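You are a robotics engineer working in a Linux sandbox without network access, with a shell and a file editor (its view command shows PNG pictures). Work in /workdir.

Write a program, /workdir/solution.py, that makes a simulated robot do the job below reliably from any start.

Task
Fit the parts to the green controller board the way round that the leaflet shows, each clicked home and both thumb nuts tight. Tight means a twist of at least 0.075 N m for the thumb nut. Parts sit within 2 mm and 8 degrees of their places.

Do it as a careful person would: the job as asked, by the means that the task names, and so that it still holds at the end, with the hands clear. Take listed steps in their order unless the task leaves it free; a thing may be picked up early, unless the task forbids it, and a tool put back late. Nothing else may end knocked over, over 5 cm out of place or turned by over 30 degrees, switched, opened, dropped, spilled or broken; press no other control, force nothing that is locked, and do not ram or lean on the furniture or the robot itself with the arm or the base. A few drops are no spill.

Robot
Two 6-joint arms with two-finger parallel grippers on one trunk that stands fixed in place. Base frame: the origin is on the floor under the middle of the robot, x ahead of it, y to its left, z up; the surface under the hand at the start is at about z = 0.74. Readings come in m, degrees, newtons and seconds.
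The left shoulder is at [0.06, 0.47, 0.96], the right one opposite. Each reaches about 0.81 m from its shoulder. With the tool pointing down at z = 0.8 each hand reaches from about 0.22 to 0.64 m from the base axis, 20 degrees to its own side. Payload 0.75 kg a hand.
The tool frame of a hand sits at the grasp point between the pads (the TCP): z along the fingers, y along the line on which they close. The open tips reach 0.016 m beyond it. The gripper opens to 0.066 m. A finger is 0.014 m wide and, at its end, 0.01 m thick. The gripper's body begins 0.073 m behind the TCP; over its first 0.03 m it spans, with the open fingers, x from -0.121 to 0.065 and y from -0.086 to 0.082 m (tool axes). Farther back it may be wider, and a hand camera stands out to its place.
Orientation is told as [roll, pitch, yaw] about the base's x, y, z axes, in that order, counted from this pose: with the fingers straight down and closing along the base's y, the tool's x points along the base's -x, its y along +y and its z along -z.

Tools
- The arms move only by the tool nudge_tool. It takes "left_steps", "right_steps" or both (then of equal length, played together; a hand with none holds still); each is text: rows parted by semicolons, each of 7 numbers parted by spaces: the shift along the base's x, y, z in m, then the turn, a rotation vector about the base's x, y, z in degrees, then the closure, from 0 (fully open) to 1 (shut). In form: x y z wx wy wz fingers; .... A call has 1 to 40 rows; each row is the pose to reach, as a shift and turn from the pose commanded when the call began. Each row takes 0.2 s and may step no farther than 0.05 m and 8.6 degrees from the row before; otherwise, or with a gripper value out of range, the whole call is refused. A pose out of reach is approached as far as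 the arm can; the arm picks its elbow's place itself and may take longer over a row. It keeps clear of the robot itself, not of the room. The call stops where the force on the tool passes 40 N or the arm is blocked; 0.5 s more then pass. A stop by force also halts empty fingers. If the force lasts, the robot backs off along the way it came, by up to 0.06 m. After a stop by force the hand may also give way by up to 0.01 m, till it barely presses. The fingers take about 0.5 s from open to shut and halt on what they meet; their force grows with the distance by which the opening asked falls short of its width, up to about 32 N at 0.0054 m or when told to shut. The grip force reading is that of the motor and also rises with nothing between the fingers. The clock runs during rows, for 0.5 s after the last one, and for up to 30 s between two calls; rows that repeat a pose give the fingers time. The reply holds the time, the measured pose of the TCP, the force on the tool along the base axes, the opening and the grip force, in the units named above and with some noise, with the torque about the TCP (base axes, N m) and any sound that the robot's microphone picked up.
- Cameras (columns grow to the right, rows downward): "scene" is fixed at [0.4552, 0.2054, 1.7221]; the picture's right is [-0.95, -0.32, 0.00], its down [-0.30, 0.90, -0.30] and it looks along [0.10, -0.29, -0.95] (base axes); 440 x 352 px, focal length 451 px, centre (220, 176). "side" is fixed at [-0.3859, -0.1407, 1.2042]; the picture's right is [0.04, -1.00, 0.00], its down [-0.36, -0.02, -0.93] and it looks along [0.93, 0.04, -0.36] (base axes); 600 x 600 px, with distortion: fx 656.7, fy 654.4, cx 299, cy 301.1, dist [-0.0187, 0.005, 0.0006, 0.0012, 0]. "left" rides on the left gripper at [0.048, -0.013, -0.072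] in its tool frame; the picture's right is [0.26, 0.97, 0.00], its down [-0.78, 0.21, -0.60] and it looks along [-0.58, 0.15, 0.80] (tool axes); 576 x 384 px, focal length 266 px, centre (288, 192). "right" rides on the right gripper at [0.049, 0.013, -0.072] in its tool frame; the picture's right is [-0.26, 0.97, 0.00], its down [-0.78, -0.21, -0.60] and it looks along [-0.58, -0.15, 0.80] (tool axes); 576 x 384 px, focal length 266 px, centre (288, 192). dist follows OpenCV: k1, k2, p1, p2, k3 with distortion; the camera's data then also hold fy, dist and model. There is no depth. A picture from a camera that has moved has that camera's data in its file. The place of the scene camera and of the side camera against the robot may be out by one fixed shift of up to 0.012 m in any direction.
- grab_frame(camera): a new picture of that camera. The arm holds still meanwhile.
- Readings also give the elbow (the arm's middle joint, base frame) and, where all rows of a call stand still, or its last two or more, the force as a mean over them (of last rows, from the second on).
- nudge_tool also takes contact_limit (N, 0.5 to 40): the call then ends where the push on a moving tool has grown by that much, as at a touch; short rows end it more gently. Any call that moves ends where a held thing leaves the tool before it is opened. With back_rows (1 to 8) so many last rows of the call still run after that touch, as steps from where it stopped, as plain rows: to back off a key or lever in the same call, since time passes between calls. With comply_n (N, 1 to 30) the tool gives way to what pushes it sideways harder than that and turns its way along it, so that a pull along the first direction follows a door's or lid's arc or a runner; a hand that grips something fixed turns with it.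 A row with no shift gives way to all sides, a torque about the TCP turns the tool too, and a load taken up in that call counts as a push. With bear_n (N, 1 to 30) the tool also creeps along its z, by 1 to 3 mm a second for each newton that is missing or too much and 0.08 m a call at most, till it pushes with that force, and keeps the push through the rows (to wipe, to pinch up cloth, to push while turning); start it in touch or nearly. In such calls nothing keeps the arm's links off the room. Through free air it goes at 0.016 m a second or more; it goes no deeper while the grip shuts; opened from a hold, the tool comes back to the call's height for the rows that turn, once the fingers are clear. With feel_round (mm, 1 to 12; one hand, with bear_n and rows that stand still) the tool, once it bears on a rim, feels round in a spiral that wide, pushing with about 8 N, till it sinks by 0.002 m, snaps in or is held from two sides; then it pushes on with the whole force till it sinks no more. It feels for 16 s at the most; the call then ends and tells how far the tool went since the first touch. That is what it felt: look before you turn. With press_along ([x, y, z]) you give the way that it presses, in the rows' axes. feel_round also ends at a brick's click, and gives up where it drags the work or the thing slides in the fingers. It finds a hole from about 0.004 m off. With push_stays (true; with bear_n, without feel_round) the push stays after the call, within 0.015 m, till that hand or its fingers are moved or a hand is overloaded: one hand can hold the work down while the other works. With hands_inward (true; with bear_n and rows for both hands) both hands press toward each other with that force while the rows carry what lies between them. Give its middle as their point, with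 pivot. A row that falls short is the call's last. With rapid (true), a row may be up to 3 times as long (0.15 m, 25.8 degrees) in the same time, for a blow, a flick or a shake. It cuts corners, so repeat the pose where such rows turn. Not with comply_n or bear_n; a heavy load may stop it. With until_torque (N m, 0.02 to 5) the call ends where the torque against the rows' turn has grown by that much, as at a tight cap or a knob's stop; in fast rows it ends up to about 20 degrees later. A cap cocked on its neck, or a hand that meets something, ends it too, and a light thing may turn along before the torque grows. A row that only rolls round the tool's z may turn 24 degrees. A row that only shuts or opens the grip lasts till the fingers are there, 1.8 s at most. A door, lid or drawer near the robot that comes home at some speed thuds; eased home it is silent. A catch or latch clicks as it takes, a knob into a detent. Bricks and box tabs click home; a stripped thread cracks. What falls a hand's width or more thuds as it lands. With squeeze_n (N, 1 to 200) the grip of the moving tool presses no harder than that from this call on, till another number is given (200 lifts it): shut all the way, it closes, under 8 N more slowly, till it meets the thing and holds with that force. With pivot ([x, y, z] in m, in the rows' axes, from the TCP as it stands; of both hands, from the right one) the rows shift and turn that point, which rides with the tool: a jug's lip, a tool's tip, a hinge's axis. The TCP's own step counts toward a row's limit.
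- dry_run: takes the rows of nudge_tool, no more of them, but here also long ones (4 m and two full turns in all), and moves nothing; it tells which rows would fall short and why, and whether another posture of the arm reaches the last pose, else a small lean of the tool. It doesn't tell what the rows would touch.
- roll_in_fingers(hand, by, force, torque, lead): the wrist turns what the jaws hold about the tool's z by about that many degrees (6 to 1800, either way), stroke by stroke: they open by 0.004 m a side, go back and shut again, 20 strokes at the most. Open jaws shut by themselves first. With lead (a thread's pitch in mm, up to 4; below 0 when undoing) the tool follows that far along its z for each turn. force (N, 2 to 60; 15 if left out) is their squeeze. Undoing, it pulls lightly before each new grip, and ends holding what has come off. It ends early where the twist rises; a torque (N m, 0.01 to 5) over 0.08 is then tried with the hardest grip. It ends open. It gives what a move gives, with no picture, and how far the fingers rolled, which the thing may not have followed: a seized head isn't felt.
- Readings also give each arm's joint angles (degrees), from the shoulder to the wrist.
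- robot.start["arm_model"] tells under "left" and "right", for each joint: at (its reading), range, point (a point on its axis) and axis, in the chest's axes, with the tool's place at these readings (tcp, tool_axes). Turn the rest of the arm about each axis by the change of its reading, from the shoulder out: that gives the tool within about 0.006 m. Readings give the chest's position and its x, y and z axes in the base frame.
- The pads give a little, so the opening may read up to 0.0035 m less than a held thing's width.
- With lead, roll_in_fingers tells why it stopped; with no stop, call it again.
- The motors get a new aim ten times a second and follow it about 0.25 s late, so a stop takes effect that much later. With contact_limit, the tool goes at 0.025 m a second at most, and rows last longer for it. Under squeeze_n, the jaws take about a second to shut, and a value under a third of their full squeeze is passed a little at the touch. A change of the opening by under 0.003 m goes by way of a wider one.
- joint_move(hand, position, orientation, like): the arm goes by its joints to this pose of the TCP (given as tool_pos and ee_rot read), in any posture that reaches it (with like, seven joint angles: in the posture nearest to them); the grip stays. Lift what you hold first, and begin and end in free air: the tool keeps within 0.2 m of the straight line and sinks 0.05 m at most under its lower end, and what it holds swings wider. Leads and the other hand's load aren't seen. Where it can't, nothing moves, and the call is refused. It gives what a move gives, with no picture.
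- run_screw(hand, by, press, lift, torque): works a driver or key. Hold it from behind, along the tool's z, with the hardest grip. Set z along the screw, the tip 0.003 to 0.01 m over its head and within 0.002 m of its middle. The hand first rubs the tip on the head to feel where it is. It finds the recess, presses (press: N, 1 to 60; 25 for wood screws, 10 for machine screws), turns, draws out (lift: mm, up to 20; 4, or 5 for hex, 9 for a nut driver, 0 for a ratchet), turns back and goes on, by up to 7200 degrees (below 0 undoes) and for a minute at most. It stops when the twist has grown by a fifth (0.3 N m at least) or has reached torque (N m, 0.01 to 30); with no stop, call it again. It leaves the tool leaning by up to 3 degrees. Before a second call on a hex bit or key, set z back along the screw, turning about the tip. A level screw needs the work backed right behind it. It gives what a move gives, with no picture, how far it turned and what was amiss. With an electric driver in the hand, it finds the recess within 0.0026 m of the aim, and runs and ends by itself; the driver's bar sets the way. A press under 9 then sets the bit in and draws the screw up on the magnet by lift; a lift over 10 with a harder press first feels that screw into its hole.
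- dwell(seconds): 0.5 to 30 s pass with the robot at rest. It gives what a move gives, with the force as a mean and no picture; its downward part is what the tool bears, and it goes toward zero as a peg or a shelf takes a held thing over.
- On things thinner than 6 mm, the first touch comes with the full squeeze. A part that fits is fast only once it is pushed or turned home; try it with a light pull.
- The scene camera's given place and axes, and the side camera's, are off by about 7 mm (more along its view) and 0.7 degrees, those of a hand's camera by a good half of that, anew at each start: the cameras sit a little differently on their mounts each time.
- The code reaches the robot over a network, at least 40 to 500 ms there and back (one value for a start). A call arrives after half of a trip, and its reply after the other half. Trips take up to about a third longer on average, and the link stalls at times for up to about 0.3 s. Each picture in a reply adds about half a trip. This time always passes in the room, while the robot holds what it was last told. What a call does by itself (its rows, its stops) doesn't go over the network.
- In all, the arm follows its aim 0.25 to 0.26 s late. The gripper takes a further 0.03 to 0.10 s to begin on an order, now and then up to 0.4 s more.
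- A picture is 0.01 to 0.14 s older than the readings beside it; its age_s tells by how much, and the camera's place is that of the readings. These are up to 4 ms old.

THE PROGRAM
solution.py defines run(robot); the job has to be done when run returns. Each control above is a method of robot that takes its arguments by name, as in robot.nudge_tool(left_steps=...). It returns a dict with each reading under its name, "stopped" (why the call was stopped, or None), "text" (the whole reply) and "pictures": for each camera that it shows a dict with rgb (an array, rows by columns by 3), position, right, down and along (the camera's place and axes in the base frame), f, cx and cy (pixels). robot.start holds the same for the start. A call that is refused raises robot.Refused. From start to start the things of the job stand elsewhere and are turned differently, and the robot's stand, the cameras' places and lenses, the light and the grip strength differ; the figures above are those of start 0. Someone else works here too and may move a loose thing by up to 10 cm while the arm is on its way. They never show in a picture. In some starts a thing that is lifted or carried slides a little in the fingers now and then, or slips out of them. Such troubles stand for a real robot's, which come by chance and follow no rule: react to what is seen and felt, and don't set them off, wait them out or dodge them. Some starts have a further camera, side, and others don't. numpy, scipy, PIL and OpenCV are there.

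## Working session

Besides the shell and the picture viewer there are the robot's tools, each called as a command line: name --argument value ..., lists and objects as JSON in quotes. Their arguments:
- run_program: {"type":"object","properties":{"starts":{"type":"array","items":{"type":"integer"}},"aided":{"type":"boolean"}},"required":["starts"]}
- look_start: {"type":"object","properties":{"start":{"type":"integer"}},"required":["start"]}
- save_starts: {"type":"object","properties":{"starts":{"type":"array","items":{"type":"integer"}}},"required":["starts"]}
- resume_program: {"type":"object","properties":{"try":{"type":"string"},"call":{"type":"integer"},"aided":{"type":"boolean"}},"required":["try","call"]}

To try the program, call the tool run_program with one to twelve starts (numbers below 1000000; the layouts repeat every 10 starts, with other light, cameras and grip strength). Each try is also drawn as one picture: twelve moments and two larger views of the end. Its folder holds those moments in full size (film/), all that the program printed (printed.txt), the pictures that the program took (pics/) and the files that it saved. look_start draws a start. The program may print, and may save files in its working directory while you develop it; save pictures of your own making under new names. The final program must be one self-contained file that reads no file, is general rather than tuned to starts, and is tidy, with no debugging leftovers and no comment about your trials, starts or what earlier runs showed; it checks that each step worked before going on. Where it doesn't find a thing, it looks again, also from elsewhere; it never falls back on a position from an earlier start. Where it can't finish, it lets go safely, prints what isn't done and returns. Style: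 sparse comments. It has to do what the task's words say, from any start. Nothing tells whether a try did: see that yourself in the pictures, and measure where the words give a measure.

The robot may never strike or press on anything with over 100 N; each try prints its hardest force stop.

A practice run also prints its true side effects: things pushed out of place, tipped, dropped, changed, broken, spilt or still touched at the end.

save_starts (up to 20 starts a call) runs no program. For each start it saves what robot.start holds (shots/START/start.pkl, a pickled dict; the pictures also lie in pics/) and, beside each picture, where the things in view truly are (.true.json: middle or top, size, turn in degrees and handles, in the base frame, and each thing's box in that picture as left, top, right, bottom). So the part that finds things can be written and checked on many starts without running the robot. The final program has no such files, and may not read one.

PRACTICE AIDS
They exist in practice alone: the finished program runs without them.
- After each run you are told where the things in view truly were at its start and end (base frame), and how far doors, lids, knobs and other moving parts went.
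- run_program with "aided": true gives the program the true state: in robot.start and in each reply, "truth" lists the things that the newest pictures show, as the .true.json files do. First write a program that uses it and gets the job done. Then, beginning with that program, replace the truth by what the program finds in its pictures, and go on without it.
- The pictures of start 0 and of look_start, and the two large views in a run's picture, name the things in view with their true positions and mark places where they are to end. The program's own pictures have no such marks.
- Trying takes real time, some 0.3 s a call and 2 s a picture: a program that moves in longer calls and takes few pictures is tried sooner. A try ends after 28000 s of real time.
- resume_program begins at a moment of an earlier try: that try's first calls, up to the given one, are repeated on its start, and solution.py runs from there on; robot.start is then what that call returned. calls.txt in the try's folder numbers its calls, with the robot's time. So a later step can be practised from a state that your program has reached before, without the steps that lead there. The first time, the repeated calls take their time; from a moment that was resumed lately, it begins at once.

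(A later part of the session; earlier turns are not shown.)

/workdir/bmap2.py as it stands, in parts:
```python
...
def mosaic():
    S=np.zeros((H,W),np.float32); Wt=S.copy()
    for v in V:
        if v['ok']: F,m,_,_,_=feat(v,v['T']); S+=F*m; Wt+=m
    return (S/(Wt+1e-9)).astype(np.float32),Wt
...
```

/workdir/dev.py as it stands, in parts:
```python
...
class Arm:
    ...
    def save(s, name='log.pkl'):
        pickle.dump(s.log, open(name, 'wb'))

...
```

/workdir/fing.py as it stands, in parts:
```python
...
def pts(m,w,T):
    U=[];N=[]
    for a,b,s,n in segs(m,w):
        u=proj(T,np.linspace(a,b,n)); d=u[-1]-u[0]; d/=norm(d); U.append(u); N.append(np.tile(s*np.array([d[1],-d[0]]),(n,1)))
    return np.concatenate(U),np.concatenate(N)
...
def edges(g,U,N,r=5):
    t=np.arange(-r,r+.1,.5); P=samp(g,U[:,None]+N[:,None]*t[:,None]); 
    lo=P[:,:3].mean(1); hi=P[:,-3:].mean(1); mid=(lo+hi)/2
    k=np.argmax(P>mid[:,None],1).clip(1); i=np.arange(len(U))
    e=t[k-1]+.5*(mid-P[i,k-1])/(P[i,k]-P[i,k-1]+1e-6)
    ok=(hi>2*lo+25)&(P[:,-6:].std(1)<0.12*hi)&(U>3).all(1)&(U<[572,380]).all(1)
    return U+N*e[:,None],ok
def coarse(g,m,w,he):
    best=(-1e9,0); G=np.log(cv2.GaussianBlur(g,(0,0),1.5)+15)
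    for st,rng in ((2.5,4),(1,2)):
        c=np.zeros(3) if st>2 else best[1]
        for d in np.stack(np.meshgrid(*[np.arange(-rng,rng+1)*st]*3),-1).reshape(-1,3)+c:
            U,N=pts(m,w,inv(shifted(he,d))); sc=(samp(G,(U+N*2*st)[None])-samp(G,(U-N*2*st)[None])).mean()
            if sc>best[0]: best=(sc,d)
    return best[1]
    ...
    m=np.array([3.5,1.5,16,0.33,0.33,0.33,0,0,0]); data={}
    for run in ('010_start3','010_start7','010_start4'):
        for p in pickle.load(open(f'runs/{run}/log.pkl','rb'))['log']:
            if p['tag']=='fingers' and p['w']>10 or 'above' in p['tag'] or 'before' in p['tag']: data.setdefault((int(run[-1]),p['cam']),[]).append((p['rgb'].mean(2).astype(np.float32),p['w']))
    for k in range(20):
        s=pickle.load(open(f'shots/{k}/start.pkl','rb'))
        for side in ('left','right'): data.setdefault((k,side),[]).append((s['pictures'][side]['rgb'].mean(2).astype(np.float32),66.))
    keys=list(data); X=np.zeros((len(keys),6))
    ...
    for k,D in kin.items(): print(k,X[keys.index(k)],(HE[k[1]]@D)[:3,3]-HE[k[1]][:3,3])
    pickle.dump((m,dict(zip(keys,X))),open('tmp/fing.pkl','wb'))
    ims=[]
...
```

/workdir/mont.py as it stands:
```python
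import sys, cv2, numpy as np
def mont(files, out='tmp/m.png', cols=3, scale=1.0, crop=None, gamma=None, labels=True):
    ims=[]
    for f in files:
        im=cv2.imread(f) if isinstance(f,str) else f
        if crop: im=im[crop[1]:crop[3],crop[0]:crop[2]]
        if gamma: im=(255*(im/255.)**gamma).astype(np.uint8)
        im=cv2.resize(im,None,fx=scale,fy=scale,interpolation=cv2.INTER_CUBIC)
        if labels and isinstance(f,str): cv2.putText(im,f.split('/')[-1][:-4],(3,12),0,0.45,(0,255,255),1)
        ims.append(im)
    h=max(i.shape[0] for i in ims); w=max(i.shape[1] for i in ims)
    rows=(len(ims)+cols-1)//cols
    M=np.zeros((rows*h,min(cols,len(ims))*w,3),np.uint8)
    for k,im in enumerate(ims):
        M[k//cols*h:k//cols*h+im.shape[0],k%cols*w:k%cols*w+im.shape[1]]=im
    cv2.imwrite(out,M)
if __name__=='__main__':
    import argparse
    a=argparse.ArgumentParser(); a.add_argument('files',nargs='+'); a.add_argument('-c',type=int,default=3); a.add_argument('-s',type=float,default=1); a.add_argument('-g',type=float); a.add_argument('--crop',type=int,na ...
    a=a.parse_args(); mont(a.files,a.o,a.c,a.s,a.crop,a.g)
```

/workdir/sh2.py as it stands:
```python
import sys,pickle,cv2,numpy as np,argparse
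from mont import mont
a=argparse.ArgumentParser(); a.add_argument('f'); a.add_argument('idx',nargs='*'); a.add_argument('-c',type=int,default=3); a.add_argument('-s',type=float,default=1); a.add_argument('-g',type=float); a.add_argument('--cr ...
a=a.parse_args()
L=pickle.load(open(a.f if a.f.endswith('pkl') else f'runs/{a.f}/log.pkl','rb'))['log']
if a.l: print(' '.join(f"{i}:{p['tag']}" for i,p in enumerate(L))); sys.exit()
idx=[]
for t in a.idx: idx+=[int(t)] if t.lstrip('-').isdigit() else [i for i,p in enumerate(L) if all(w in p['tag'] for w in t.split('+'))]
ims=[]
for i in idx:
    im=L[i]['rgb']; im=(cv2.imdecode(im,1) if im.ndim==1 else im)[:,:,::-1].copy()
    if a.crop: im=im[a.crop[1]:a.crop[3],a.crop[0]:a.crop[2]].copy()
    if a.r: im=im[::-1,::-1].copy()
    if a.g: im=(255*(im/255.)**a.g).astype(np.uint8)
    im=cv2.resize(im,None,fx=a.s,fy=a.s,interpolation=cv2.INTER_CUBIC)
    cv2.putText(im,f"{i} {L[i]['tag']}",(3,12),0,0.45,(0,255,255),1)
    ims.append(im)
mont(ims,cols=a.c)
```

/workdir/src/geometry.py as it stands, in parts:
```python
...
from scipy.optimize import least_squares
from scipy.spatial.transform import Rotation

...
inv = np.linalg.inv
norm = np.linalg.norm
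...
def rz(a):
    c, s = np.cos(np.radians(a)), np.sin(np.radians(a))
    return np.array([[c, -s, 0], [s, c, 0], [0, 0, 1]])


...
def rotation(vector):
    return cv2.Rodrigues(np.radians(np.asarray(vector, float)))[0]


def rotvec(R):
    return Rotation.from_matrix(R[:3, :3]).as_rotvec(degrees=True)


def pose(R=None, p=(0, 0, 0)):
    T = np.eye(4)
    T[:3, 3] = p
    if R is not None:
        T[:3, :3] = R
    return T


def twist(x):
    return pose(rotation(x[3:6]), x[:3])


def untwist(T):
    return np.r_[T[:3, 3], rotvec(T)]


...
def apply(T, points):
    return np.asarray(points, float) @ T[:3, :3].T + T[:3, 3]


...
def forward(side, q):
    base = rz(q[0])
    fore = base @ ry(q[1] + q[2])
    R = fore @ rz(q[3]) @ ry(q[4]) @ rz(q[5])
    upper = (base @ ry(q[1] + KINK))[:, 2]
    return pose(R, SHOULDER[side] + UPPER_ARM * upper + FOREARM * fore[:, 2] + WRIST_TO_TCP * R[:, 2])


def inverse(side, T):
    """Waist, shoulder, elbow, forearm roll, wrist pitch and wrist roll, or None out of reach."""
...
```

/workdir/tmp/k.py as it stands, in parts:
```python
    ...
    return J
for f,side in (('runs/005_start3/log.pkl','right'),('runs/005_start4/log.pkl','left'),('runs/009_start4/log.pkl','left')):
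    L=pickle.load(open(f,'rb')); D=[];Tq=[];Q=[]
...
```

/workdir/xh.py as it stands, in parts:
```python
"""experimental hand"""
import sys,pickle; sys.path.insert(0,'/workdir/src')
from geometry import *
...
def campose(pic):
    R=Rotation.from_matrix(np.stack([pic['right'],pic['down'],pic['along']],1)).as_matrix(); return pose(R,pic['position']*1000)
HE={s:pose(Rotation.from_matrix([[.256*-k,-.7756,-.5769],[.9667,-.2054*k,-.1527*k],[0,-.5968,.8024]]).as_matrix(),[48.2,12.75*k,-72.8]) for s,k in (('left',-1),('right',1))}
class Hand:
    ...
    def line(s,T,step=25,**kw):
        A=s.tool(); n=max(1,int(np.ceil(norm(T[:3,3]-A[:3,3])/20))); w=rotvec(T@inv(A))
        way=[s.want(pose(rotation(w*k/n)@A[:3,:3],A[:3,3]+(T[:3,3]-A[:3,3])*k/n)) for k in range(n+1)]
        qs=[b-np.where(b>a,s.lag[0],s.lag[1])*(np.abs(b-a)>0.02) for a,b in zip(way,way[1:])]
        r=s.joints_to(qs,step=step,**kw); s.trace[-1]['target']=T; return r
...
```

View /workdir/tmp/m.png

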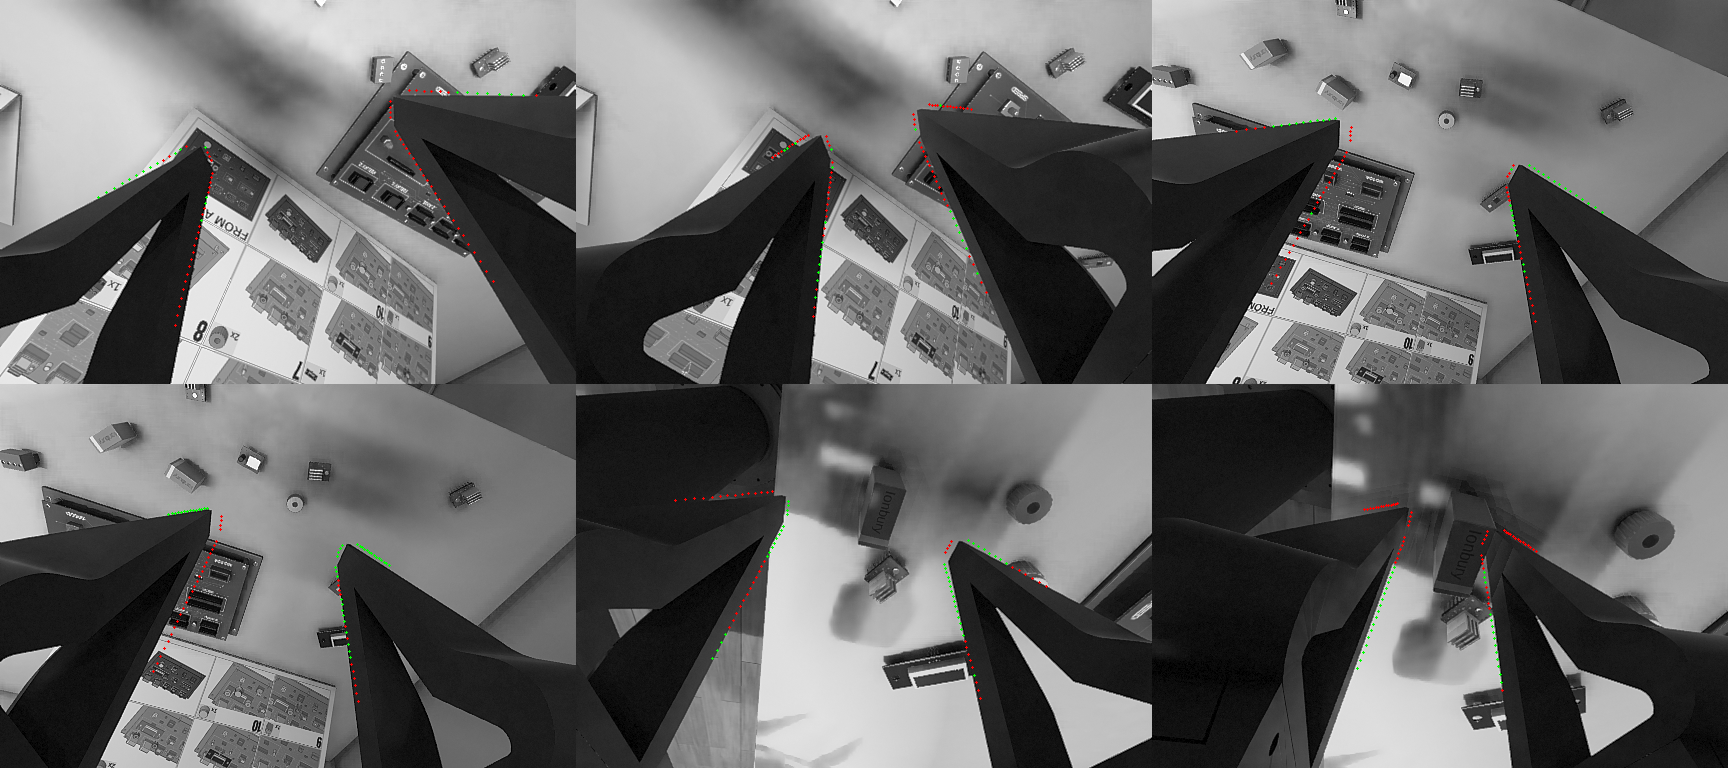

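```bash
cd /workdir && cat > fing2.py <<'E'
from fing import *
data={}
for run in ('010_start3','010_start7','010_start4'):
    for p in pickle.load(open(f'runs/{run}/log.pkl','rb'))['log']:
        if p['tag']=='fingers' and p['w']>10 or 'above' in p['tag'] or 'before' in p['tag']: data.setdefault((int(run[-1]),p['cam']),[]).append((p['rgb'].mean(2).astype(np.float32),p['w']))
for run,k in (('005_start3',(3,'right')),('005_start4',(4,'left'))):
    L=pickle.load(open(f'runs/{run}/log.pkl','rb')); data[k].insert(0,(np.percentile([p['rgb'].mean(2) for p in L if p['cam']==k[1]],85,axis=0).astype(np.float32),66.))
for k in range(20):
    s=pickle.load(open(f'shots/{k}/start.pkl','rb'))
    for side in ('left','right'): data.setdefault((k,side),[]).append((s['pictures'][side]['rgb'].mean(2).astype(np.float32),66.))
kin={(3,'right'):twist([-3.16,3.15,6.83,-.52,.05,-.08]),(4,'left'):twist([-2.43,1.39,-1.58,-.05,-.02,.11])}
kin={k:np.r_[(HE[k[1]]@D)[:3,3]-HE[k[1]][:3,3],rotvec(HE[k[1]]@D@inv(HE[k[1]]))] for k,D in kin.items()}
def HEof(key,x): return pose(rotation(x[3:])@HE[key[1]][:3,:3],HE[key[1]][:3,3]+x[:3])
def solve(keys,m,X,rs,wk):
    for r in rs:
        obs=[]
        for i,k in enumerate(keys):
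            for g,w in data[k][:12]:
                U,N=pts(m,w,inv(HEof(k,X[i]))); E,ok=edges(g,U,N,r); obs.append((i,w,E,ok,g))
        def res(m,X): 
            out=[]
            for i,w,E,ok,g in obs:
                U,N=pts(m,w,inv(HEof(keys[i],X[i]))); out.append((((E-U)*N).sum(1))[ok])
            return np.concatenate(out)
        own=np.concatenate([np.full(o[3].sum(),o[0]) for o in obs]); nm=len(m)
        for it in range(2):
            r0=res(m,X); J=np.zeros((len(r0),nm+X.size))
            for j in range(nm): J[:,j]=(res(m+np.eye(nm)[j]*1e-3,X)-r0)/1e-3
            for j in range(6): J[np.arange(len(r0)),nm+own*6+j]=(res(m,X+np.eye(6)[j]*1e-3)-r0)/1e-3
            W=1/(1+(r0/(r/8))**2); P=np.r_[np.full(nm,.01),np.concatenate([[wk]*3+[wk*3]*3 if k in kin else [.1]*3+[2]*3 for k in keys])]**2
            x0=np.r_[m*0,np.concatenate([X[i]-kin.get(k,0) for i,k in enumerate(keys)])]
            d=np.linalg.solve(J.T@(W[:,None]*J)+np.diag(P),-J.T@(W*r0)-P*x0); m=m+d[:nm]; X=X+d[nm:].reshape(-1,6)
        print(r,m,len(r0),np.median(np.abs(r0)).round(2),X.mean(0),X.std(0))
    return m,X,obs
keys=list(kin); m=np.array([4,1.5,16,0.25,0.45,0.3,0,0,0]); m,X,obs=solve(keys,m,np.array([kin[k] for k in keys]),(25,20,15,10,8,5,5),5.)
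print(X-np.array([kin[k] for k in keys]))
keys=list(data); X=np.zeros((len(keys),6))
for i,k in enumerate(keys): X[i,:3]=coarse(data[k][0][0],m,data[k][0][1],HE[k[1]])
m,X,obs=solve(keys,m,X,(8,6,5,5),2.)
for k in kin: print(k,X[keys.index(k)]-kin[k])
pickle.dump((m,dict(zip(keys,X))),open('tmp/fing.pkl','wb'))
ims=[]
for j in (0,3,8,10,16,17):
    i,w,E,ok,g=obs[j]; U,N=pts(m,w,inv(HEof(keys[i],X[i])))
    im=cv2.cvtColor((255*(g/255)**.6).astype(np.uint8),cv2.COLOR_GRAY2BGR)
    for u,o,n in zip(U,ok,N): cv2.circle(im,tuple(np.round(u).astype(int)),1,(0,255,0) if o else (0,0,255),-1)
    ims.append(im)
mont(ims)
E
time python fing2.py
```

```text
25 [ 4.72  3.75 16.13  0.19  0.5   0.33  0.07  0.08  2.75] 980 2.61 [-3.18 -3.28  0.75  0.18 -0.27  0.06] [2.07 1.   2.29 0.08 0.28 0.06]
20 [ 4.61  4.36 15.11  0.19  0.47  0.37  0.1  -0.13  3.03] 1022 0.39 [-3.18 -3.56  0.75  0.08 -0.27  0.03] [2.29 1.14 2.69 0.07 0.23 0.08]
15 [ 4.69  3.69 15.    0.19  0.48  0.37  0.1  -0.12  3.15] 997 0.21 [-3.18 -3.61  0.75  0.08 -0.27  0.03] [2.32 1.15 2.78 0.08 0.23 0.09]
10 [ 4.67  3.74 15.09  0.19  0.49  0.37  0.1  -0.09  3.08] 951 0.19 [-3.18 -3.62  0.75  0.07 -0.27  0.03] [2.33 1.16 2.78 0.08 0.22 0.07]
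8 [ 4.71  3.4  15.09  0.19  0.52  0.37  0.1  -0.08  3.11] 923 0.18 [-3.18 -3.63  0.75  0.07 -0.27  0.03] [2.34 1.18 2.79 0.07 0.22 0.06]
5 [ 4.74  3.01 15.05  0.18  0.55  0.37  0.1  -0.09  3.17] 884 0.16 [-3.18 -3.63  0.75  0.06 -0.27  0.03] [2.34 1.21 2.8  0.07 0.23 0.04]
5 [ 4.77  2.76 15.05  0.18  0.56  0.37  0.1  -0.09  3.2 ] 882 0.16 [-3.18 -3.63  0.75  0.07 -0.27  0.03] [2.34 1.21 2.8  0.07 0.23 0.04]
[[ 0.05 -0.1  -0.05 -0.    0.01  0.16]
 [-0.05 -0.12  0.05  0.05 -0.01 -0.11]]
8 [ 4.85  2.19 15.54  0.2   0.45  0.36  0.1   0.01  3.31] 3488 0.16 [ 0.23 -0.09 -0.52 -0.01 -0.03  0.08] [3.12 2.36 3.75 0.2  0.18 0.18]
6 [ 4.84  2.28 15.6   0.2   0.44  0.36  0.1   0.03  3.31] 3498 0.11 [ 0.26 -0.05 -0.55 -0.   -0.04  0.09] [3.13 2.35 3.76 0.21 0.19 0.18]
5 [ 4.84  2.26 15.56  0.2   0.44  0.36  0.1   0.02  3.33] 3475 0.1 [ 0.27 -0.07 -0.54 -0.01 -0.04  0.07] [3.13 2.35 3.75 0.21 0.2  0.18]
5 [ 4.85  2.24 15.56  0.2   0.44  0.36  0.1   0.02  3.33] 3472 0.1 [ 0.27 -0.07 -0.54 -0.   -0.04  0.07] [3.13 2.36 3.77 0.21 0.2  0.17]
(3, 'right') [0.1  0.22 0.04 0.06 0.05 0.37]
(4, 'left') [-0.14 -0.32  0.01  0.1   0.07 -0.33]
real	0m42.396s
user	0m42.228s
sys	0m0.904s
```

View /workdir/tmp/m.png

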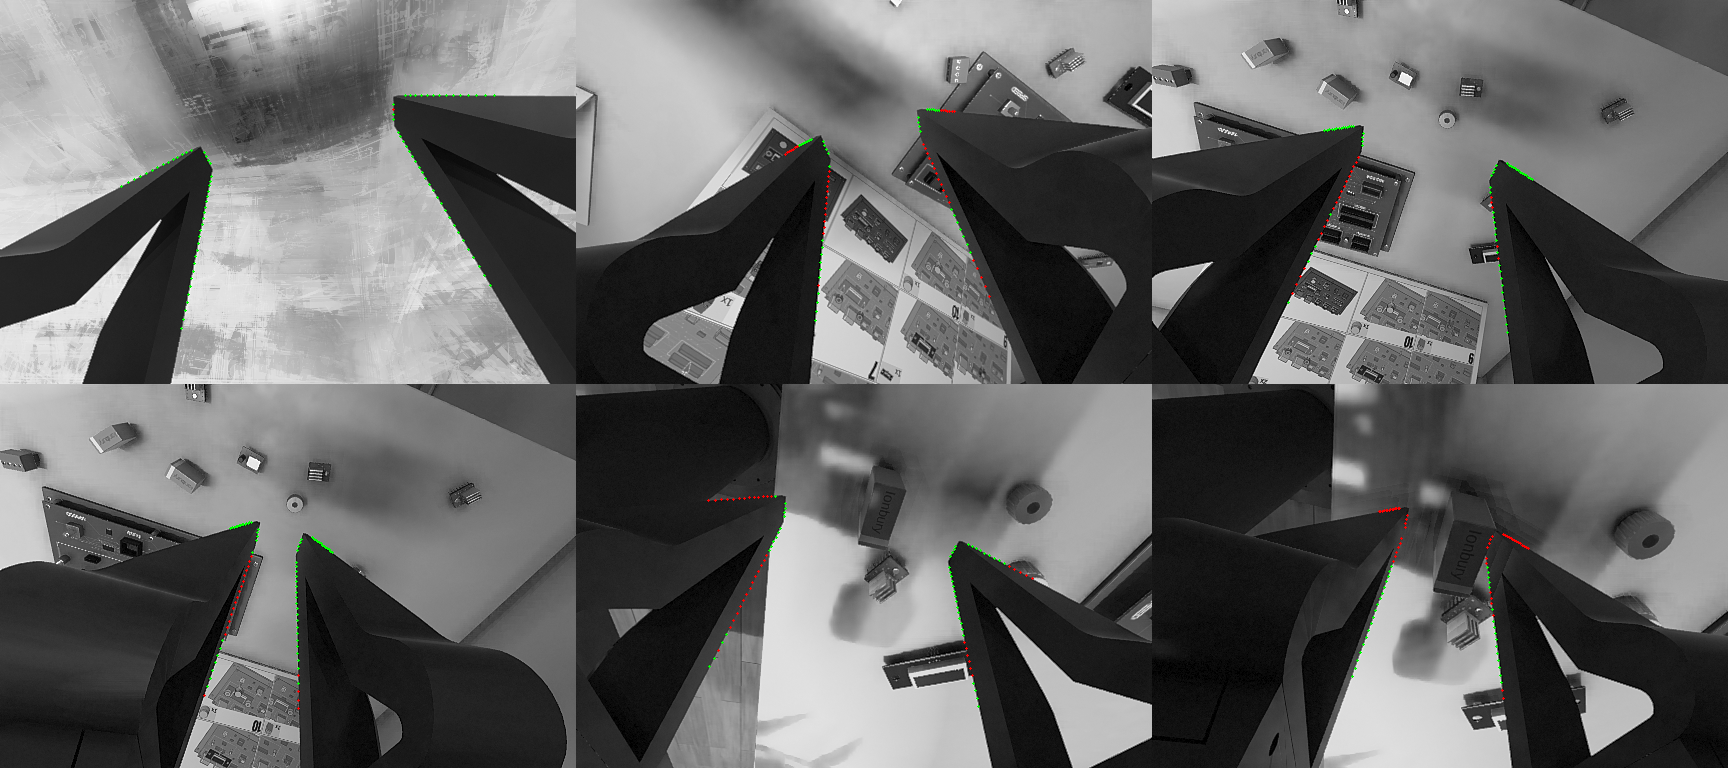

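```bash
cd /workdir
python - <<'E'
import sys; sys.path.insert(0,'/workdir')
from xh import *
from mont import mont
H={'left':[],'right':[]}
for run in ('010_start3','010_start7','010_start4'):
    for p in pickle.load(open(f'runs/{run}/log.pkl','rb'))['log']: H[p['cam']].append(untwist(inv(forward(p['cam'],p['q']))@campose(p)))
for s in H: print(s,len(H[s]),np.median(H[s],0),np.std(H[s],0))
M=np.load('tmp/mosaic.npy'); print(M.shape,M.max())
M=np.nan_to_num(M).astype(np.float32)
im=cv2.cvtColor((255*(M/np.percentile(M,99.5)).clip(0,1)).astype(np.uint8),cv2.COLOR_GRAY2BGR)
g=cv2.GaussianBlur(M,(0,0),1.5)
Hs=[cv2.Sobel(g,-1,a,b,ksize=3) for a,b in ((2,0),(0,2),(1,1))]
lam=-(Hs[0]+Hs[1])/2-np.sqrt(((Hs[0]-Hs[1])/2)**2+Hs[2]**2)
ring=cv2.dilate(g,np.pad(np.zeros((13,13),np.uint8),1,constant_values=1))
pk=(lam==cv2.dilate(lam,np.ones((9,9))))&(lam>0.12*np.percentile(lam,99.99))&(ring<0.55*g)
V=[]
for y,x in zip(*np.nonzero(pk)):
    P=(M[y-4:y+5,x-4:x+5]-0.4*g[y,x]).clip(0); 
    if P.shape!=(9,9): continue
    cy,cx=ndimage.center_of_mass(P); V.append(((x-4+cx-500)*.25,(340-(y-4+cy))*.25,g[y,x])); cv2.circle(im,(x,y),8,(0,0,255),1)
print(len(V)); np.save('tmp/vias.npy',V)
mont([im],scale=1.6)
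E
```

```text
left 46 [ 48.46 -12.57 -72.69 -31.19 -23.98  72.42] [0.65 0.47 0.28 0.05 0.04 0.03]
right 46 [ 48.22  13.1  -71.24 -25.75 -33.36 100.77] [0.29 0.34 0.86 0.06 0.06 0.03]
(680, 1000) 1.0
143
```

View /workdir/tmp/m.png

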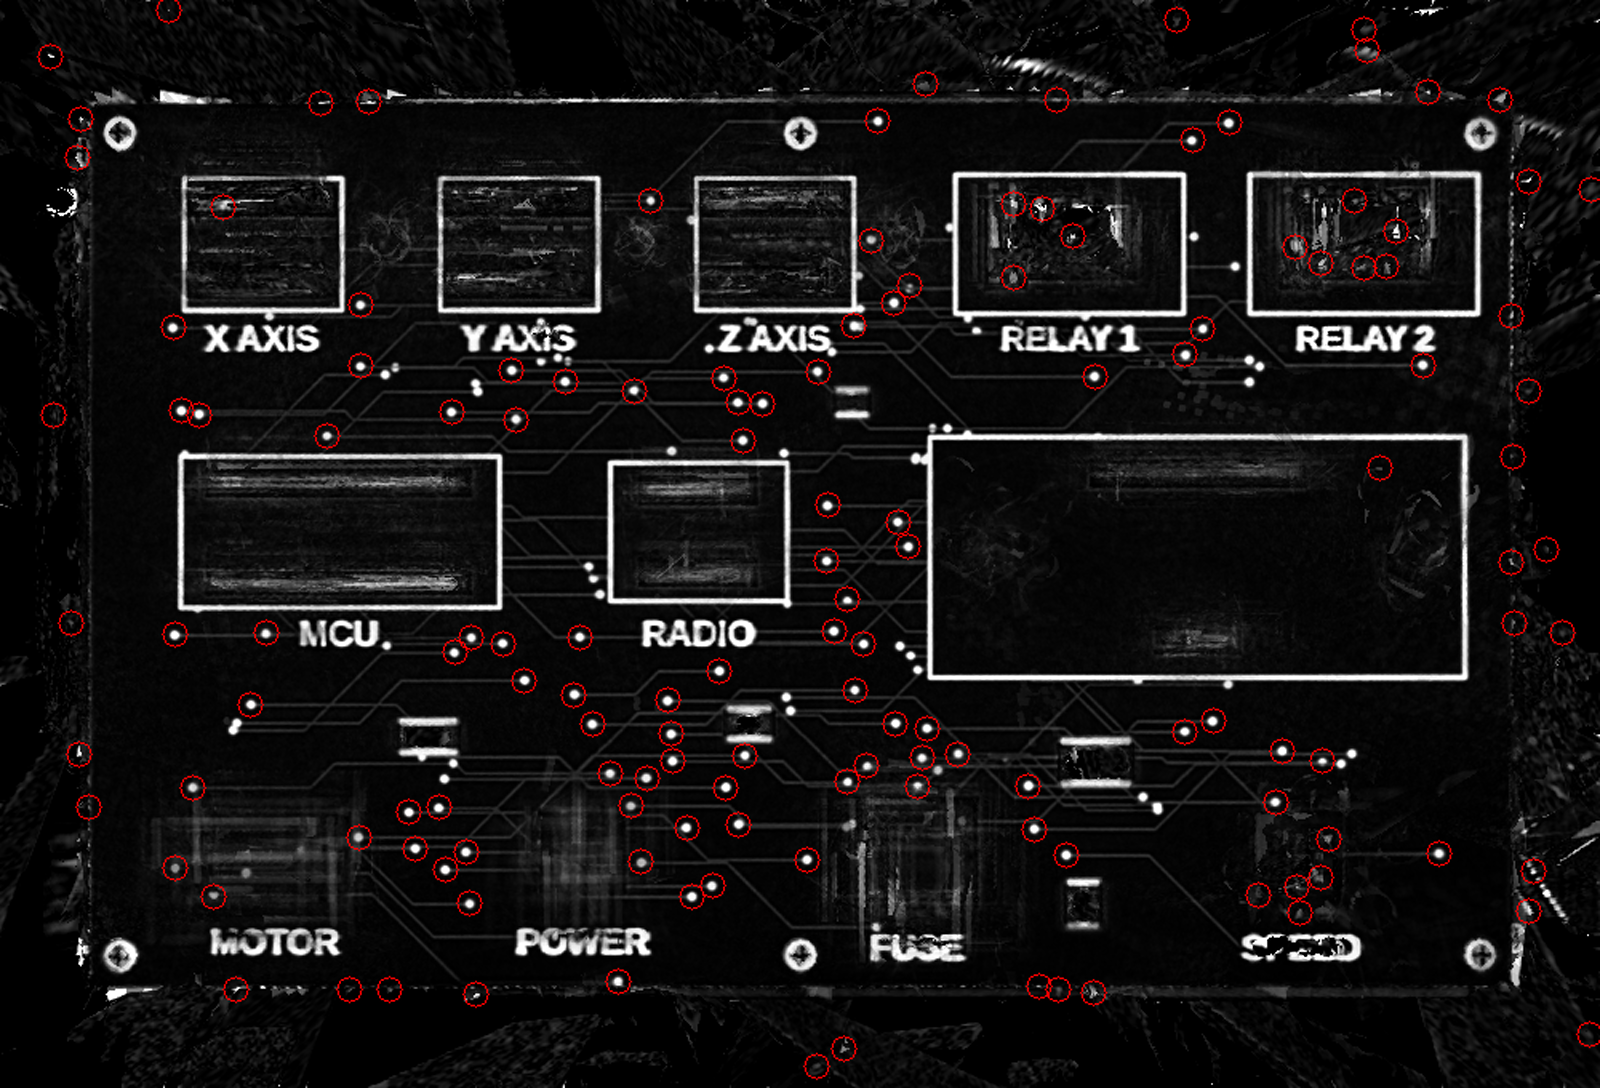

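```bash
cd /workdir && python - <<'E'
import sys; sys.path.insert(0,'/workdir')
from xh import *
from mont import mont
M=np.nan_to_num(np.load('tmp/mosaic.npy')).astype(np.float32)
im=cv2.cvtColor((255*M.clip(0,1)).astype(np.uint8),cv2.COLOR_GRAY2BGR)
g=cv2.GaussianBlur(M,(0,0),1.3)
Hs=[cv2.Sobel(g,-1,a,b,ksize=3) for a,b in ((2,0),(0,2),(1,1))]
lam=-(Hs[0]+Hs[1])/2-np.sqrt(((Hs[0]-Hs[1])/2)**2+Hs[2]**2)
pk=(lam==cv2.dilate(lam,np.ones((5,5))))&(lam>0.15)&(cv2.erode(M,cv2.getStructuringElement(cv2.MORPH_ELLIPSE,(5,5)))>0.3)
ex=[(-84,47,13,11),(-44,47,13,11),(-4,47,13,11),(42,47,18.5,11.5),(88,47,18.5,11.5),(-72,2,25.5,12.5),(-16,2,14.5,11.5),(62,-2,42.5,19.5),(-84,32,10,3),(-44,32,10,3),(-4,32,9.5,3),(42,32,11.5,3),(88,32,12,3),(-72,-14,7,3),(-16,-14,10,3),(0,-62,100,3.5),(78,-48,9,9),(18,-48,11,10),(-82,-48,12.5,7),(-106,64,4,4),(106,64,4,4),(0,64,4,4),(-106,-64,4,4),(106,-64,4,4),(0,-64,4,4),(-58,-30,5,3),(-8,-28,4.5,3.3),(46,-34,6,4.5),(44,-56,3.5,4.5),(8,22,3.5,3)]
V=[]
for y,x in zip(*np.nonzero(pk)):
    f=lambda a,b,c:(a-c)/(2*(a-2*b+c))
    if not(5<x<995 and 5<y<675): continue
    X=(x+f(*g[y,x-1:x+2])-500)*.25; Y=(340-(y+f(*g[y-1:y+2,x])))*.25
    if abs(X)>104 or abs(Y)>66.5 or any(abs(X-a)<c and abs(Y-b)<d for a,b,c,d in ex): continue
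    V.append((X,Y)); cv2.circle(im,(x,y),7,(0,0,255),1)
V=np.array(sorted(V)); print(len(V)); np.save('tmp/vias.npy',V)
mont([im[50:630,50:960]],scale=1.3)
E
```

```text
112
```

View /workdir/tmp/m.png

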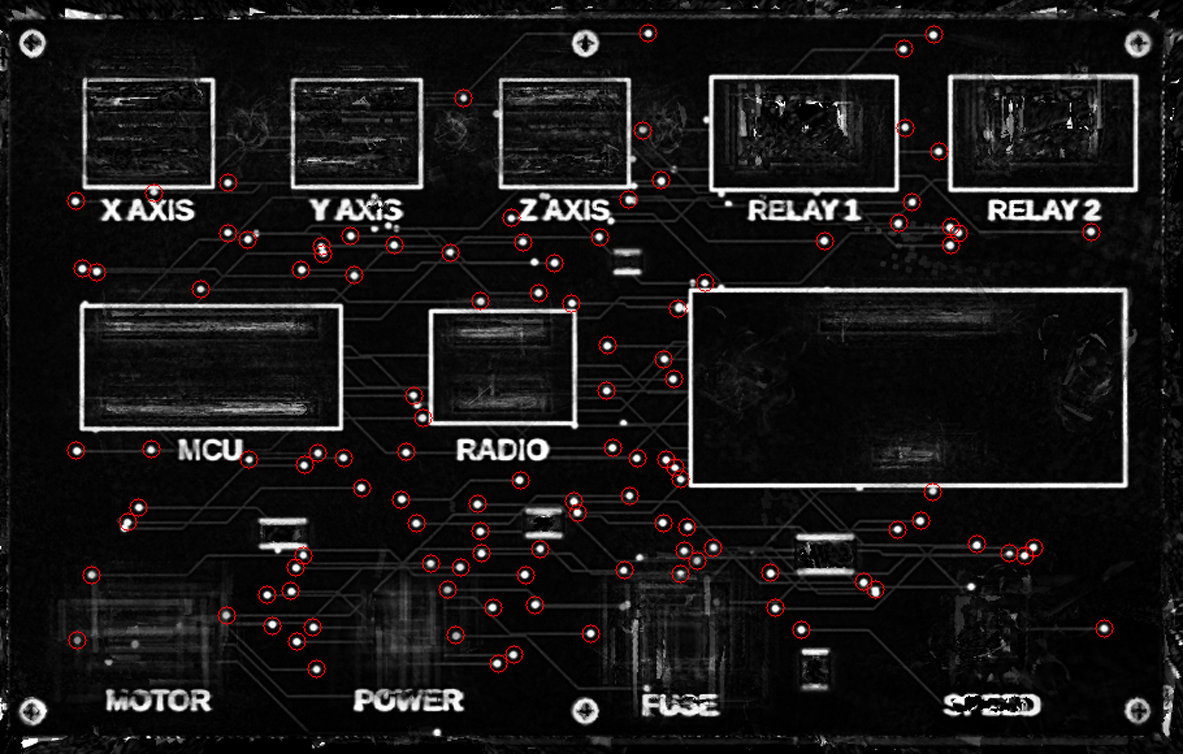

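```bash
cd /workdir/src && sed -i 's/^from scipy.spatial.transform import Rotation/from scipy.spatial import ConvexHull\nfrom scipy.spatial.transform import Rotation/' geometry.py && cat > shapes.py <<'E'
from geometry import *

# Colours are relative to the table's.
BLACK, METAL, WHITE = (0.15, 0.15, 0.15), (0.8, 0.8, 0.8), (1.05, 1.05, 1.05)
PURPLE, ORANGE, BLUE = (0.35, 0.15, 0.5), (1.0, 0.42, 0.15), (0.08, 0.27, 0.75)
RED, GREEN, YELLOW = (0.8, 0.12, 0.1), (0.25, 0.65, 0.33), (0.95, 0.75, 0.15)
BRASS, SCREEN = (0.8, 0.6, 0.2), (0.08, 0.15, 0.25)


def block(x0, x1, y0, y1, z0, z1, colour=BLACK):
    return np.array([(x, y, z) for x in (x0, x1) for y in (y0, y1) for z in (z0, z1)], float), colour


def slab(x, y, length, width, z0, z1, colour=BLACK):
    return block(x - length / 2, x + length / 2, y - width / 2, y + width / 2, z0, z1, colour)


def drum(x, y, radius, z0, z1, colour=BLACK, top=None):
    angles = np.linspace(0, 2 * np.pi, 24 if radius > 5 else 12, endpoint=False)
    return np.array([(x + r * np.cos(a), y + r * np.sin(a), z)
                     for r, z in ((radius, z0), (top or radius, z1)) for a in angles]), colour


class Shape:
    """A union of coloured convex solids."""

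    def __init__(self, *solids):
        self.solids = solids
        planes, self.first, face, colours, points, runs = [], [], [], [], [], []
        for corners, colour in solids:
            hull = np.unique(ConvexHull(corners).equations.round(6) + 0.0, axis=0)
            labels = np.round(hull[:, 2]).astype(int) + 1 if len(hull) > 12 else np.arange(len(hull))
            self.first.append(len(face))
            face.extend(labels + len(colours))
            colours.extend([colour] * (labels.max() + 1))
            planes.append(hull)
            on = (np.abs(corners @ hull[:, :3].T + hull[:, 3]) < 1e-3).astype(int)
            for i, j in np.argwhere(np.triu(on @ on.T, 1) >= 2):
                run = corners[j] - corners[i]
                count = int(np.ceil(norm(run) / 2))
                points.extend(corners[i] + run * (k + 0.5) / count for k in range(count))
                runs.extend([run / count] * count)
        self.planes, self.face = np.vstack(planes), np.array(face)
        self.colours = np.array(colours + [(1, 1, 1)], float)
        self.points, self.runs = np.array(points), np.array(runs)
        self.corners = np.vstack([corners for corners, _ in solids])
        self.low, self.high = self.corners.min(0), self.corners.max(0)
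        self.centre, self.radius = (self.low + self.high) / 2, norm(self.high - self.low) / 2

    def trace(self, origin, rays):
        """The face that each ray meets first (-1 for none), and after how many ray lengths."""
        slope = (self.planes[:, :3] @ rays.T).astype(np.float32) + 1e-9
        t = -(self.planes[:, :3] @ origin + self.planes[:, 3]).astype(np.float32)[:, None] / slope
        enter = np.where(slope < 0, t, -np.inf)
        near = np.maximum.reduceat(enter, self.first)
        far = np.minimum.reduceat(np.where(slope > 0, t, np.inf), self.first)
        depth = np.where((near < far) & (near > 0), near, np.inf).min(0)
        return np.where(np.isfinite(depth), self.face[(enter == depth).argmax(0)], -1), depth

    def distance(self, points):
        heights = self.planes[:, :3] @ points.T + self.planes[:, 3:]
        return np.maximum.reduceat(heights, self.first).min(0)


def finger(sign, width, length=45.0):
    corners = [(x, sign * (width / 2 + y), 15.6 - up) for up in (0, length)
               for x in (8.2 + 0.2 * up, -1.5 - 0.36 * up) for y in (0.1 * up, 2.25 + 0.44 * up)]
    return np.array(corners), BLACK


def module(length, width, rows, colour, *on_top):
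    """A circuit card that stands on rows of pins."""
    under = [slab(0, y, span, 2.5, 6, 8.5) for y, span in rows]
    pins = [slab(0, y, span - 2, 0.6, 0, 6, BRASS) for y, span in rows]
    return Shape(slab(0, 0, length, width, 8.5, 10.1, colour), *on_top, *under, *pins)


def terminal(poles):
    xs = 5 * (np.arange(poles) - (poles - 1) / 2)
    return Shape(slab(0, -2, 5 * poles, 15, 8, 23, GREEN), slab(0, 0, 5 * poles - 1, 8, 0, 8, GREEN),
                 *[drum(x, -4, 1.9, 22, 23.1, METAL) for x in xs],
                 *[slab(x, -9.4, 3, 0.3, 12, 16) for x in xs])


SHAPES = {
    'driver': module(20.6, 15.6, [(6.35, 20), (-6.35, 20)], PURPLE, drum(-7, 0, 1.7, 10.1, 12, METAL),
                     *[slab(2.5, y, 12, 0.9, 10.1, 22, METAL) for y in (-4.2, -1.4, 1.4, 4.2)]),
    'relay': Shape(slab(0, 0, 28, 13, 7, 31, ORANGE), slab(10, 0, 3.2, 13.1, 8, 31.05, WHITE),
                   slab(-9, 0, 3, 8, 0, 7, METAL), slab(9, 0, 3, 5, 0, 7, METAL)),
    'processor': module(44, 19, [(7.6, 38), (-7.6, 38)], BLUE, slab(-19.5, 0, 9, 7.6, 10.1, 14, METAL),
                        slab(3.5, 0, 7, 7, 10.1, 11.1), slab(14.5, 0, 4, 4, 10.1, 11.6, METAL)),
    'radio': module(22, 17, [(6.35, 15), (-6.35, 15)], RED, slab(-4, 0, 11, 9, 10.1, 13, METAL),
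                    drum(6, 0, 2.3, 10.1, 23)),
    'display': module(80, 34, [(13, 30), (-13, 10)], BLACK, slab(0, 0, 44, 26, 10.1, 16, WHITE),
                      slab(0, 1.5, 39, 17, 15, 16.05, SCREEN)),
    'nut': Shape(drum(0, 0, 8.5, 0, 13, BRASS), drum(0, 0, 2.5, 12, 13.05)),
    'wide terminal': terminal(4),
    'narrow terminal': terminal(2),
    'fuse': Shape(slab(0, 0, 14, 12, 0, 22, YELLOW), slab(0, 0, 9, 7, 21, 22.05, METAL)),
    'knob': Shape(drum(0, 0, 11, 0, 14, WHITE), drum(0, 0, 10, 14, 17, WHITE)),
}
E
cat > view.py <<'E'
from shapes import *

FOCAL, MIDDLE, SIZE = 266.5, np.array([287.5, 191.5]), (576, 384)
MOUNT = {'left': twist([48.3, -12.75, -72.8, -31.18, -23.97, 72.42]),
         'right': twist([48.3, 12.75, -72.8, -25.72, -33.35, 100.78])}


def project(camera, points):
    p = apply(inv(camera), points)
    return p[..., :2] / np.maximum(p[..., 2:], 1e-3) * FOCAL + MIDDLE


def rays(camera, pixels):
    flat = (np.asarray(pixels, float) - MIDDLE) / FOCAL
    return flat @ camera[:3, :2].T + camera[:3, 2]


def on_level(camera, pixels, z):
    d = rays(camera, pixels)
    return camera[:3, 3] + d * (z - camera[2, 3]) / d[..., 2:]


def sample(image, pixels, border=cv2.BORDER_REPLICATE):
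    grid = np.clip(pixels, -1e4, 1e4).astype(np.float32)
    if grid.ndim == 2:
        return sample(image, grid[None], border)[0]
    return cv2.remap(image, grid, None, cv2.INTER_LINEAR, borderMode=border)


def blur(image, sigma):
    return cv2.GaussianBlur(image, (0, 0), sigma)


def across(runs):
    return runs[..., ::-1] * (1, -1) / (norm(runs, axis=-1, keepdims=True) + 1e-9)


class View:
    """A hand camera's picture, with the joint readings at the time."""

    def __init__(self, hand, picture, width):
        self.hand, self.width, self.rgb = hand, width, picture['rgb']
        axes = np.array([picture['right'], picture['down'], picture['along']]).T
        camera = pose(Rotation.from_matrix(axes).as_matrix(), np.array(picture['position']) * 1000)
        self.joints = inverse(hand.side, camera @ inv(MOUNT[hand.side]))

    @property
    def tool(self):
        return forward(self.hand.side, self.joints + self.hand.offsets)

    @property
    def camera(self):
        return self.tool @ self.hand.mount

    def image(self):
        return self.rgb.astype(np.float32)

    def clear(self):
        """1 where the fingers don't hide the scene."""
        mask = np.ones(self.rgb.shape[:2], np.uint8)
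        for sign in (1, -1):
            corners = project(self.hand.mount, finger(sign, self.width, 70)[0])
            cv2.fillConvexPoly(mask, cv2.convexHull(corners.astype(np.int32)), 0)
        return cv2.erode(mask, np.ones((7, 7))).astype(np.float32)


def visible_edges(shape, camera, blocker=None):
    """Edge points seen from a camera (given in the shape's frame), with the faces on either side."""
    eye = camera[:3, 3]
    sight = shape.points - eye
    aside = np.cross(sight, shape.runs)
    aside *= 0.03 / (norm(aside, axis=1, keepdims=True) + 1e-9)
    both = np.vstack([sight + aside, sight - aside])
    faces, depth = (a.reshape(2, -1) for a in shape.trace(eye, both))
    seen = (faces[0] != faces[1]) & (depth.min(0) > 0.995)
    hidden = np.zeros(len(seen), bool)
    if blocker is not None:
        behind = blocker[0].trace(apply(blocker[1], eye), sight @ blocker[1][:3, :3].T)[1]
        seen &= behind > 0.985
    points = shape.points[seen]
    pixels = project(camera, points)
    runs = project(camera, points + shape.runs[seen]) - pixels
    normals = across(runs)
    normals *= np.sign(((project(camera, points + aside[seen]) - pixels) * normals).sum(1))[:, None]
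    return points, pixels, normals, norm(runs, axis=1), faces[:, seen]


def face_colours(shape, camera, image, usable):
    """The colour that each face shows in the picture; small faces keep their nominal colour."""
    corners = project(camera, shape.corners)
    low, high = np.clip(corners.min(0), 0, SIZE), np.clip(corners.max(0), 0, SIZE)
    pixels = np.stack(np.meshgrid(*np.linspace(low, high, 40).T), -1).reshape(-1, 2)
    faces = shape.trace(camera[:3, 3], rays(camera, pixels))[0]
    faces[sample(usable, pixels, cv2.BORDER_CONSTANT) < 1] = -1
    values = sample(image, pixels)
    on = faces >= 0
    gain = np.median(values[on].sum(1) / shape.colours[faces[on]].sum(1)) if on.any() else 100.0
    colours = shape.colours * gain
    area = np.prod(high - low) / len(pixels)
    for face in np.unique(faces[on]):
        trust = 1 / (1 + 15 / (area * (faces == face).sum() + 1e-6))
        colours[face] += trust * (np.median(values[faces == face], 0) - colours[face])
    return colours, gain


def edge_offsets(shape, camera, image, usable, reach, blocker=None):
    """How far, in pixels along its normal, the picture shows each edge point from its place."""
    points, pixels, normals, lengths, faces = visible_edges(shape, camera, blocker)
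    if len(points) < 8:
        return points, normals, np.zeros(len(points)), np.zeros(len(points))
    colours, gain = face_colours(shape, camera, image, usable)
    sides = [np.where(face[:, None] < 0, sample(image, pixels + normals * sign * (reach + 2)), colours[face])
             for face, sign in zip(faces, (1, -1))]
    step = sides[0] - sides[1]
    contrast = norm(step, axis=1) + 1e-6
    t = np.linspace(-2.5 * reach, 2.5 * reach, 21)
    profile = sample(image, pixels[:, None] + normals[:, None] * t[:, None])
    rise = np.einsum('ntc,nc->nt', np.diff(profile, axis=1), step / contrast[:, None]).clip(0)
    t = (t[1:] + t[:-1]) / 2
    rise *= np.exp(-0.5 * (t / reach) ** 2)
    mass = rise.sum(1) + 1e-6
    strength = np.minimum(mass, contrast)
    weights = lengths * strength / (strength + 0.15 * gain + 3) * sample(usable, pixels, cv2.BORDER_CONSTANT)
    return points, normals, rise @ t / mass, weights


def fit_pose(shape, start, sights, frame, spread, reaches=(3, 3, 2, 2, 1.5, 1.5, 1, 1, 1), blocker=None):
    """Refine a pose on (camera, image, usable) sights; it may move about frame by about spread."""
    x = np.zeros(6)
    prior = np.diag(1 / np.array(spread, float) ** 2)

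    def moved(x):
        return frame @ twist(x) @ inv(frame) @ start

    for reach in reaches:
        H, g, T = prior.copy(), -prior @ x, moved(x)
        for camera, image, usable in sights:
            points, normals, offsets, weights = edge_offsets(
                shape, inv(T) @ camera, image, usable, reach, blocker and (blocker, T))
            pixels = project(camera, apply(T, points))
            J = np.array([((project(camera, apply(moved(x + d), points)) - pixels) * normals).sum(1) / 0.01
                          for d in np.eye(6) * 0.01]).T
            weights = weights * 150 / (weights.sum() + 20)
            H += J.T @ (J * weights[:, None])
            g += J.T @ (weights * offsets * 1.5)
        x += np.linalg.solve(H, g)
    return moved(x)
E
cd /workdir && cat > pdata.py <<'E'
"""all part views with a first pose guess: list of dict(name, T (cam<-part guess), image, usable, held)"""
import sys,pickle,json; sys.path.insert(0,'/workdir/src')
from view import *
from mont import mont
np.set_printoptions(precision=2,suppress=True,linewidth=200)
NAMES={'driver module':'driver','plug-in relay':'relay','processor module':'processor','radio module':'radio','display module':'display','thumb nut':'nut','wide terminal block':'wide terminal','narrow terminal block':'narrow terminal','cartridge fuse':'fuse','push-on knob':'knob'}
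class H:
    def __init__(s,side,off,d): s.side=side; s.offsets=np.array(off,float); s.mount=pose(rotation(d[3:])@MOUNT[side][:3,:3],MOUNT[side][:3,3]+d[:3])
def overlay(shape,camera,rgb,size=300,g=0.6,blocker=None,label='',zoom=1.15,draw=True):
    c=project(camera,shape.centre); half=shape.radius*zoom*FOCAL/apply(inv(camera),shape.centre)[2]; s=size/2/half
    M=np.array([[-s,0,size/2+s*c[0]],[0,-s,size/2+s*c[1]]])
    im=cv2.warpAffine(rgb[:,:,::-1],M,(size,size),flags=cv2.INTER_CUBIC); im=(255*(im/max(50,np.percentile(im,99))).clip(0,1)**g).astype(np.uint8).copy()
    if draw:
        pts,px,n,l,f=visible_edges(shape,camera,blocker)
        for u,v,w in zip(px,n,l):
            d=np.array([v[1],-v[0]])*w*0.22; a,b=[np.round((M@np.r_[p,1])*16).astype(int) for p in (u-d,u+d)]; cv2.line(im,tuple(a),tuple(b),(0,255,255),1,cv2.LINE_AA,4)
    cv2.putText(im,label,(3,12),0,0.42,(0,0,255),1); return im
def table_pose(t):
    sh=SHAPES[NAMES[t['name']]]; R=rz(t['yaw']); p=np.array(t['centre'])*1000-R@sh.centre; p[2]=740; return pose(R,p)
def load():
    X=pickle.load(open('tmp/fing.pkl','rb'))[1]; hand=H('left',[0.15,0.08,0.04,1.40,-0.38,2.12],X[(4,'left')]); G={}
    for p in pickle.load(open('runs/009_start4/log.pkl','rb')):
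        t=p['truth']; G.setdefault(NAMES[t['name']],dict(T=table_pose(t),views=[]))['views'].append(View(hand,p,66))
    return G,hand
if __name__=='__main__':
    G,hand=load(); ims=[]
    for name in sys.argv[1:]:
        name=[k for k in SHAPES if k.startswith(name)][0]; sh=SHAPES[name]; g=G[name]; F=pose(None,apply(g['T'],sh.centre))
        S=[(v.camera,blur(v.image(),0.6),v.clear()) for v in g['views']]
        for j in range(5):
            if j>=len(S): ims.append(np.zeros((9,9,3),np.uint8)); continue
            T=fit_pose(sh,g['T'],[S[j]],F,(5,5,1,1,1,10)); d=untwist(inv(g['T'])@T)
            ims.append(overlay(sh,inv(T)@S[j][0],g['views'][j].rgb,330,label=str(d.round(1))))
    mont(ims,cols=5)
E
time python pdata.py dri rel pro rad
```

```text
real	0m3.772s
user	0m3.162s
sys	0m0.341s
```

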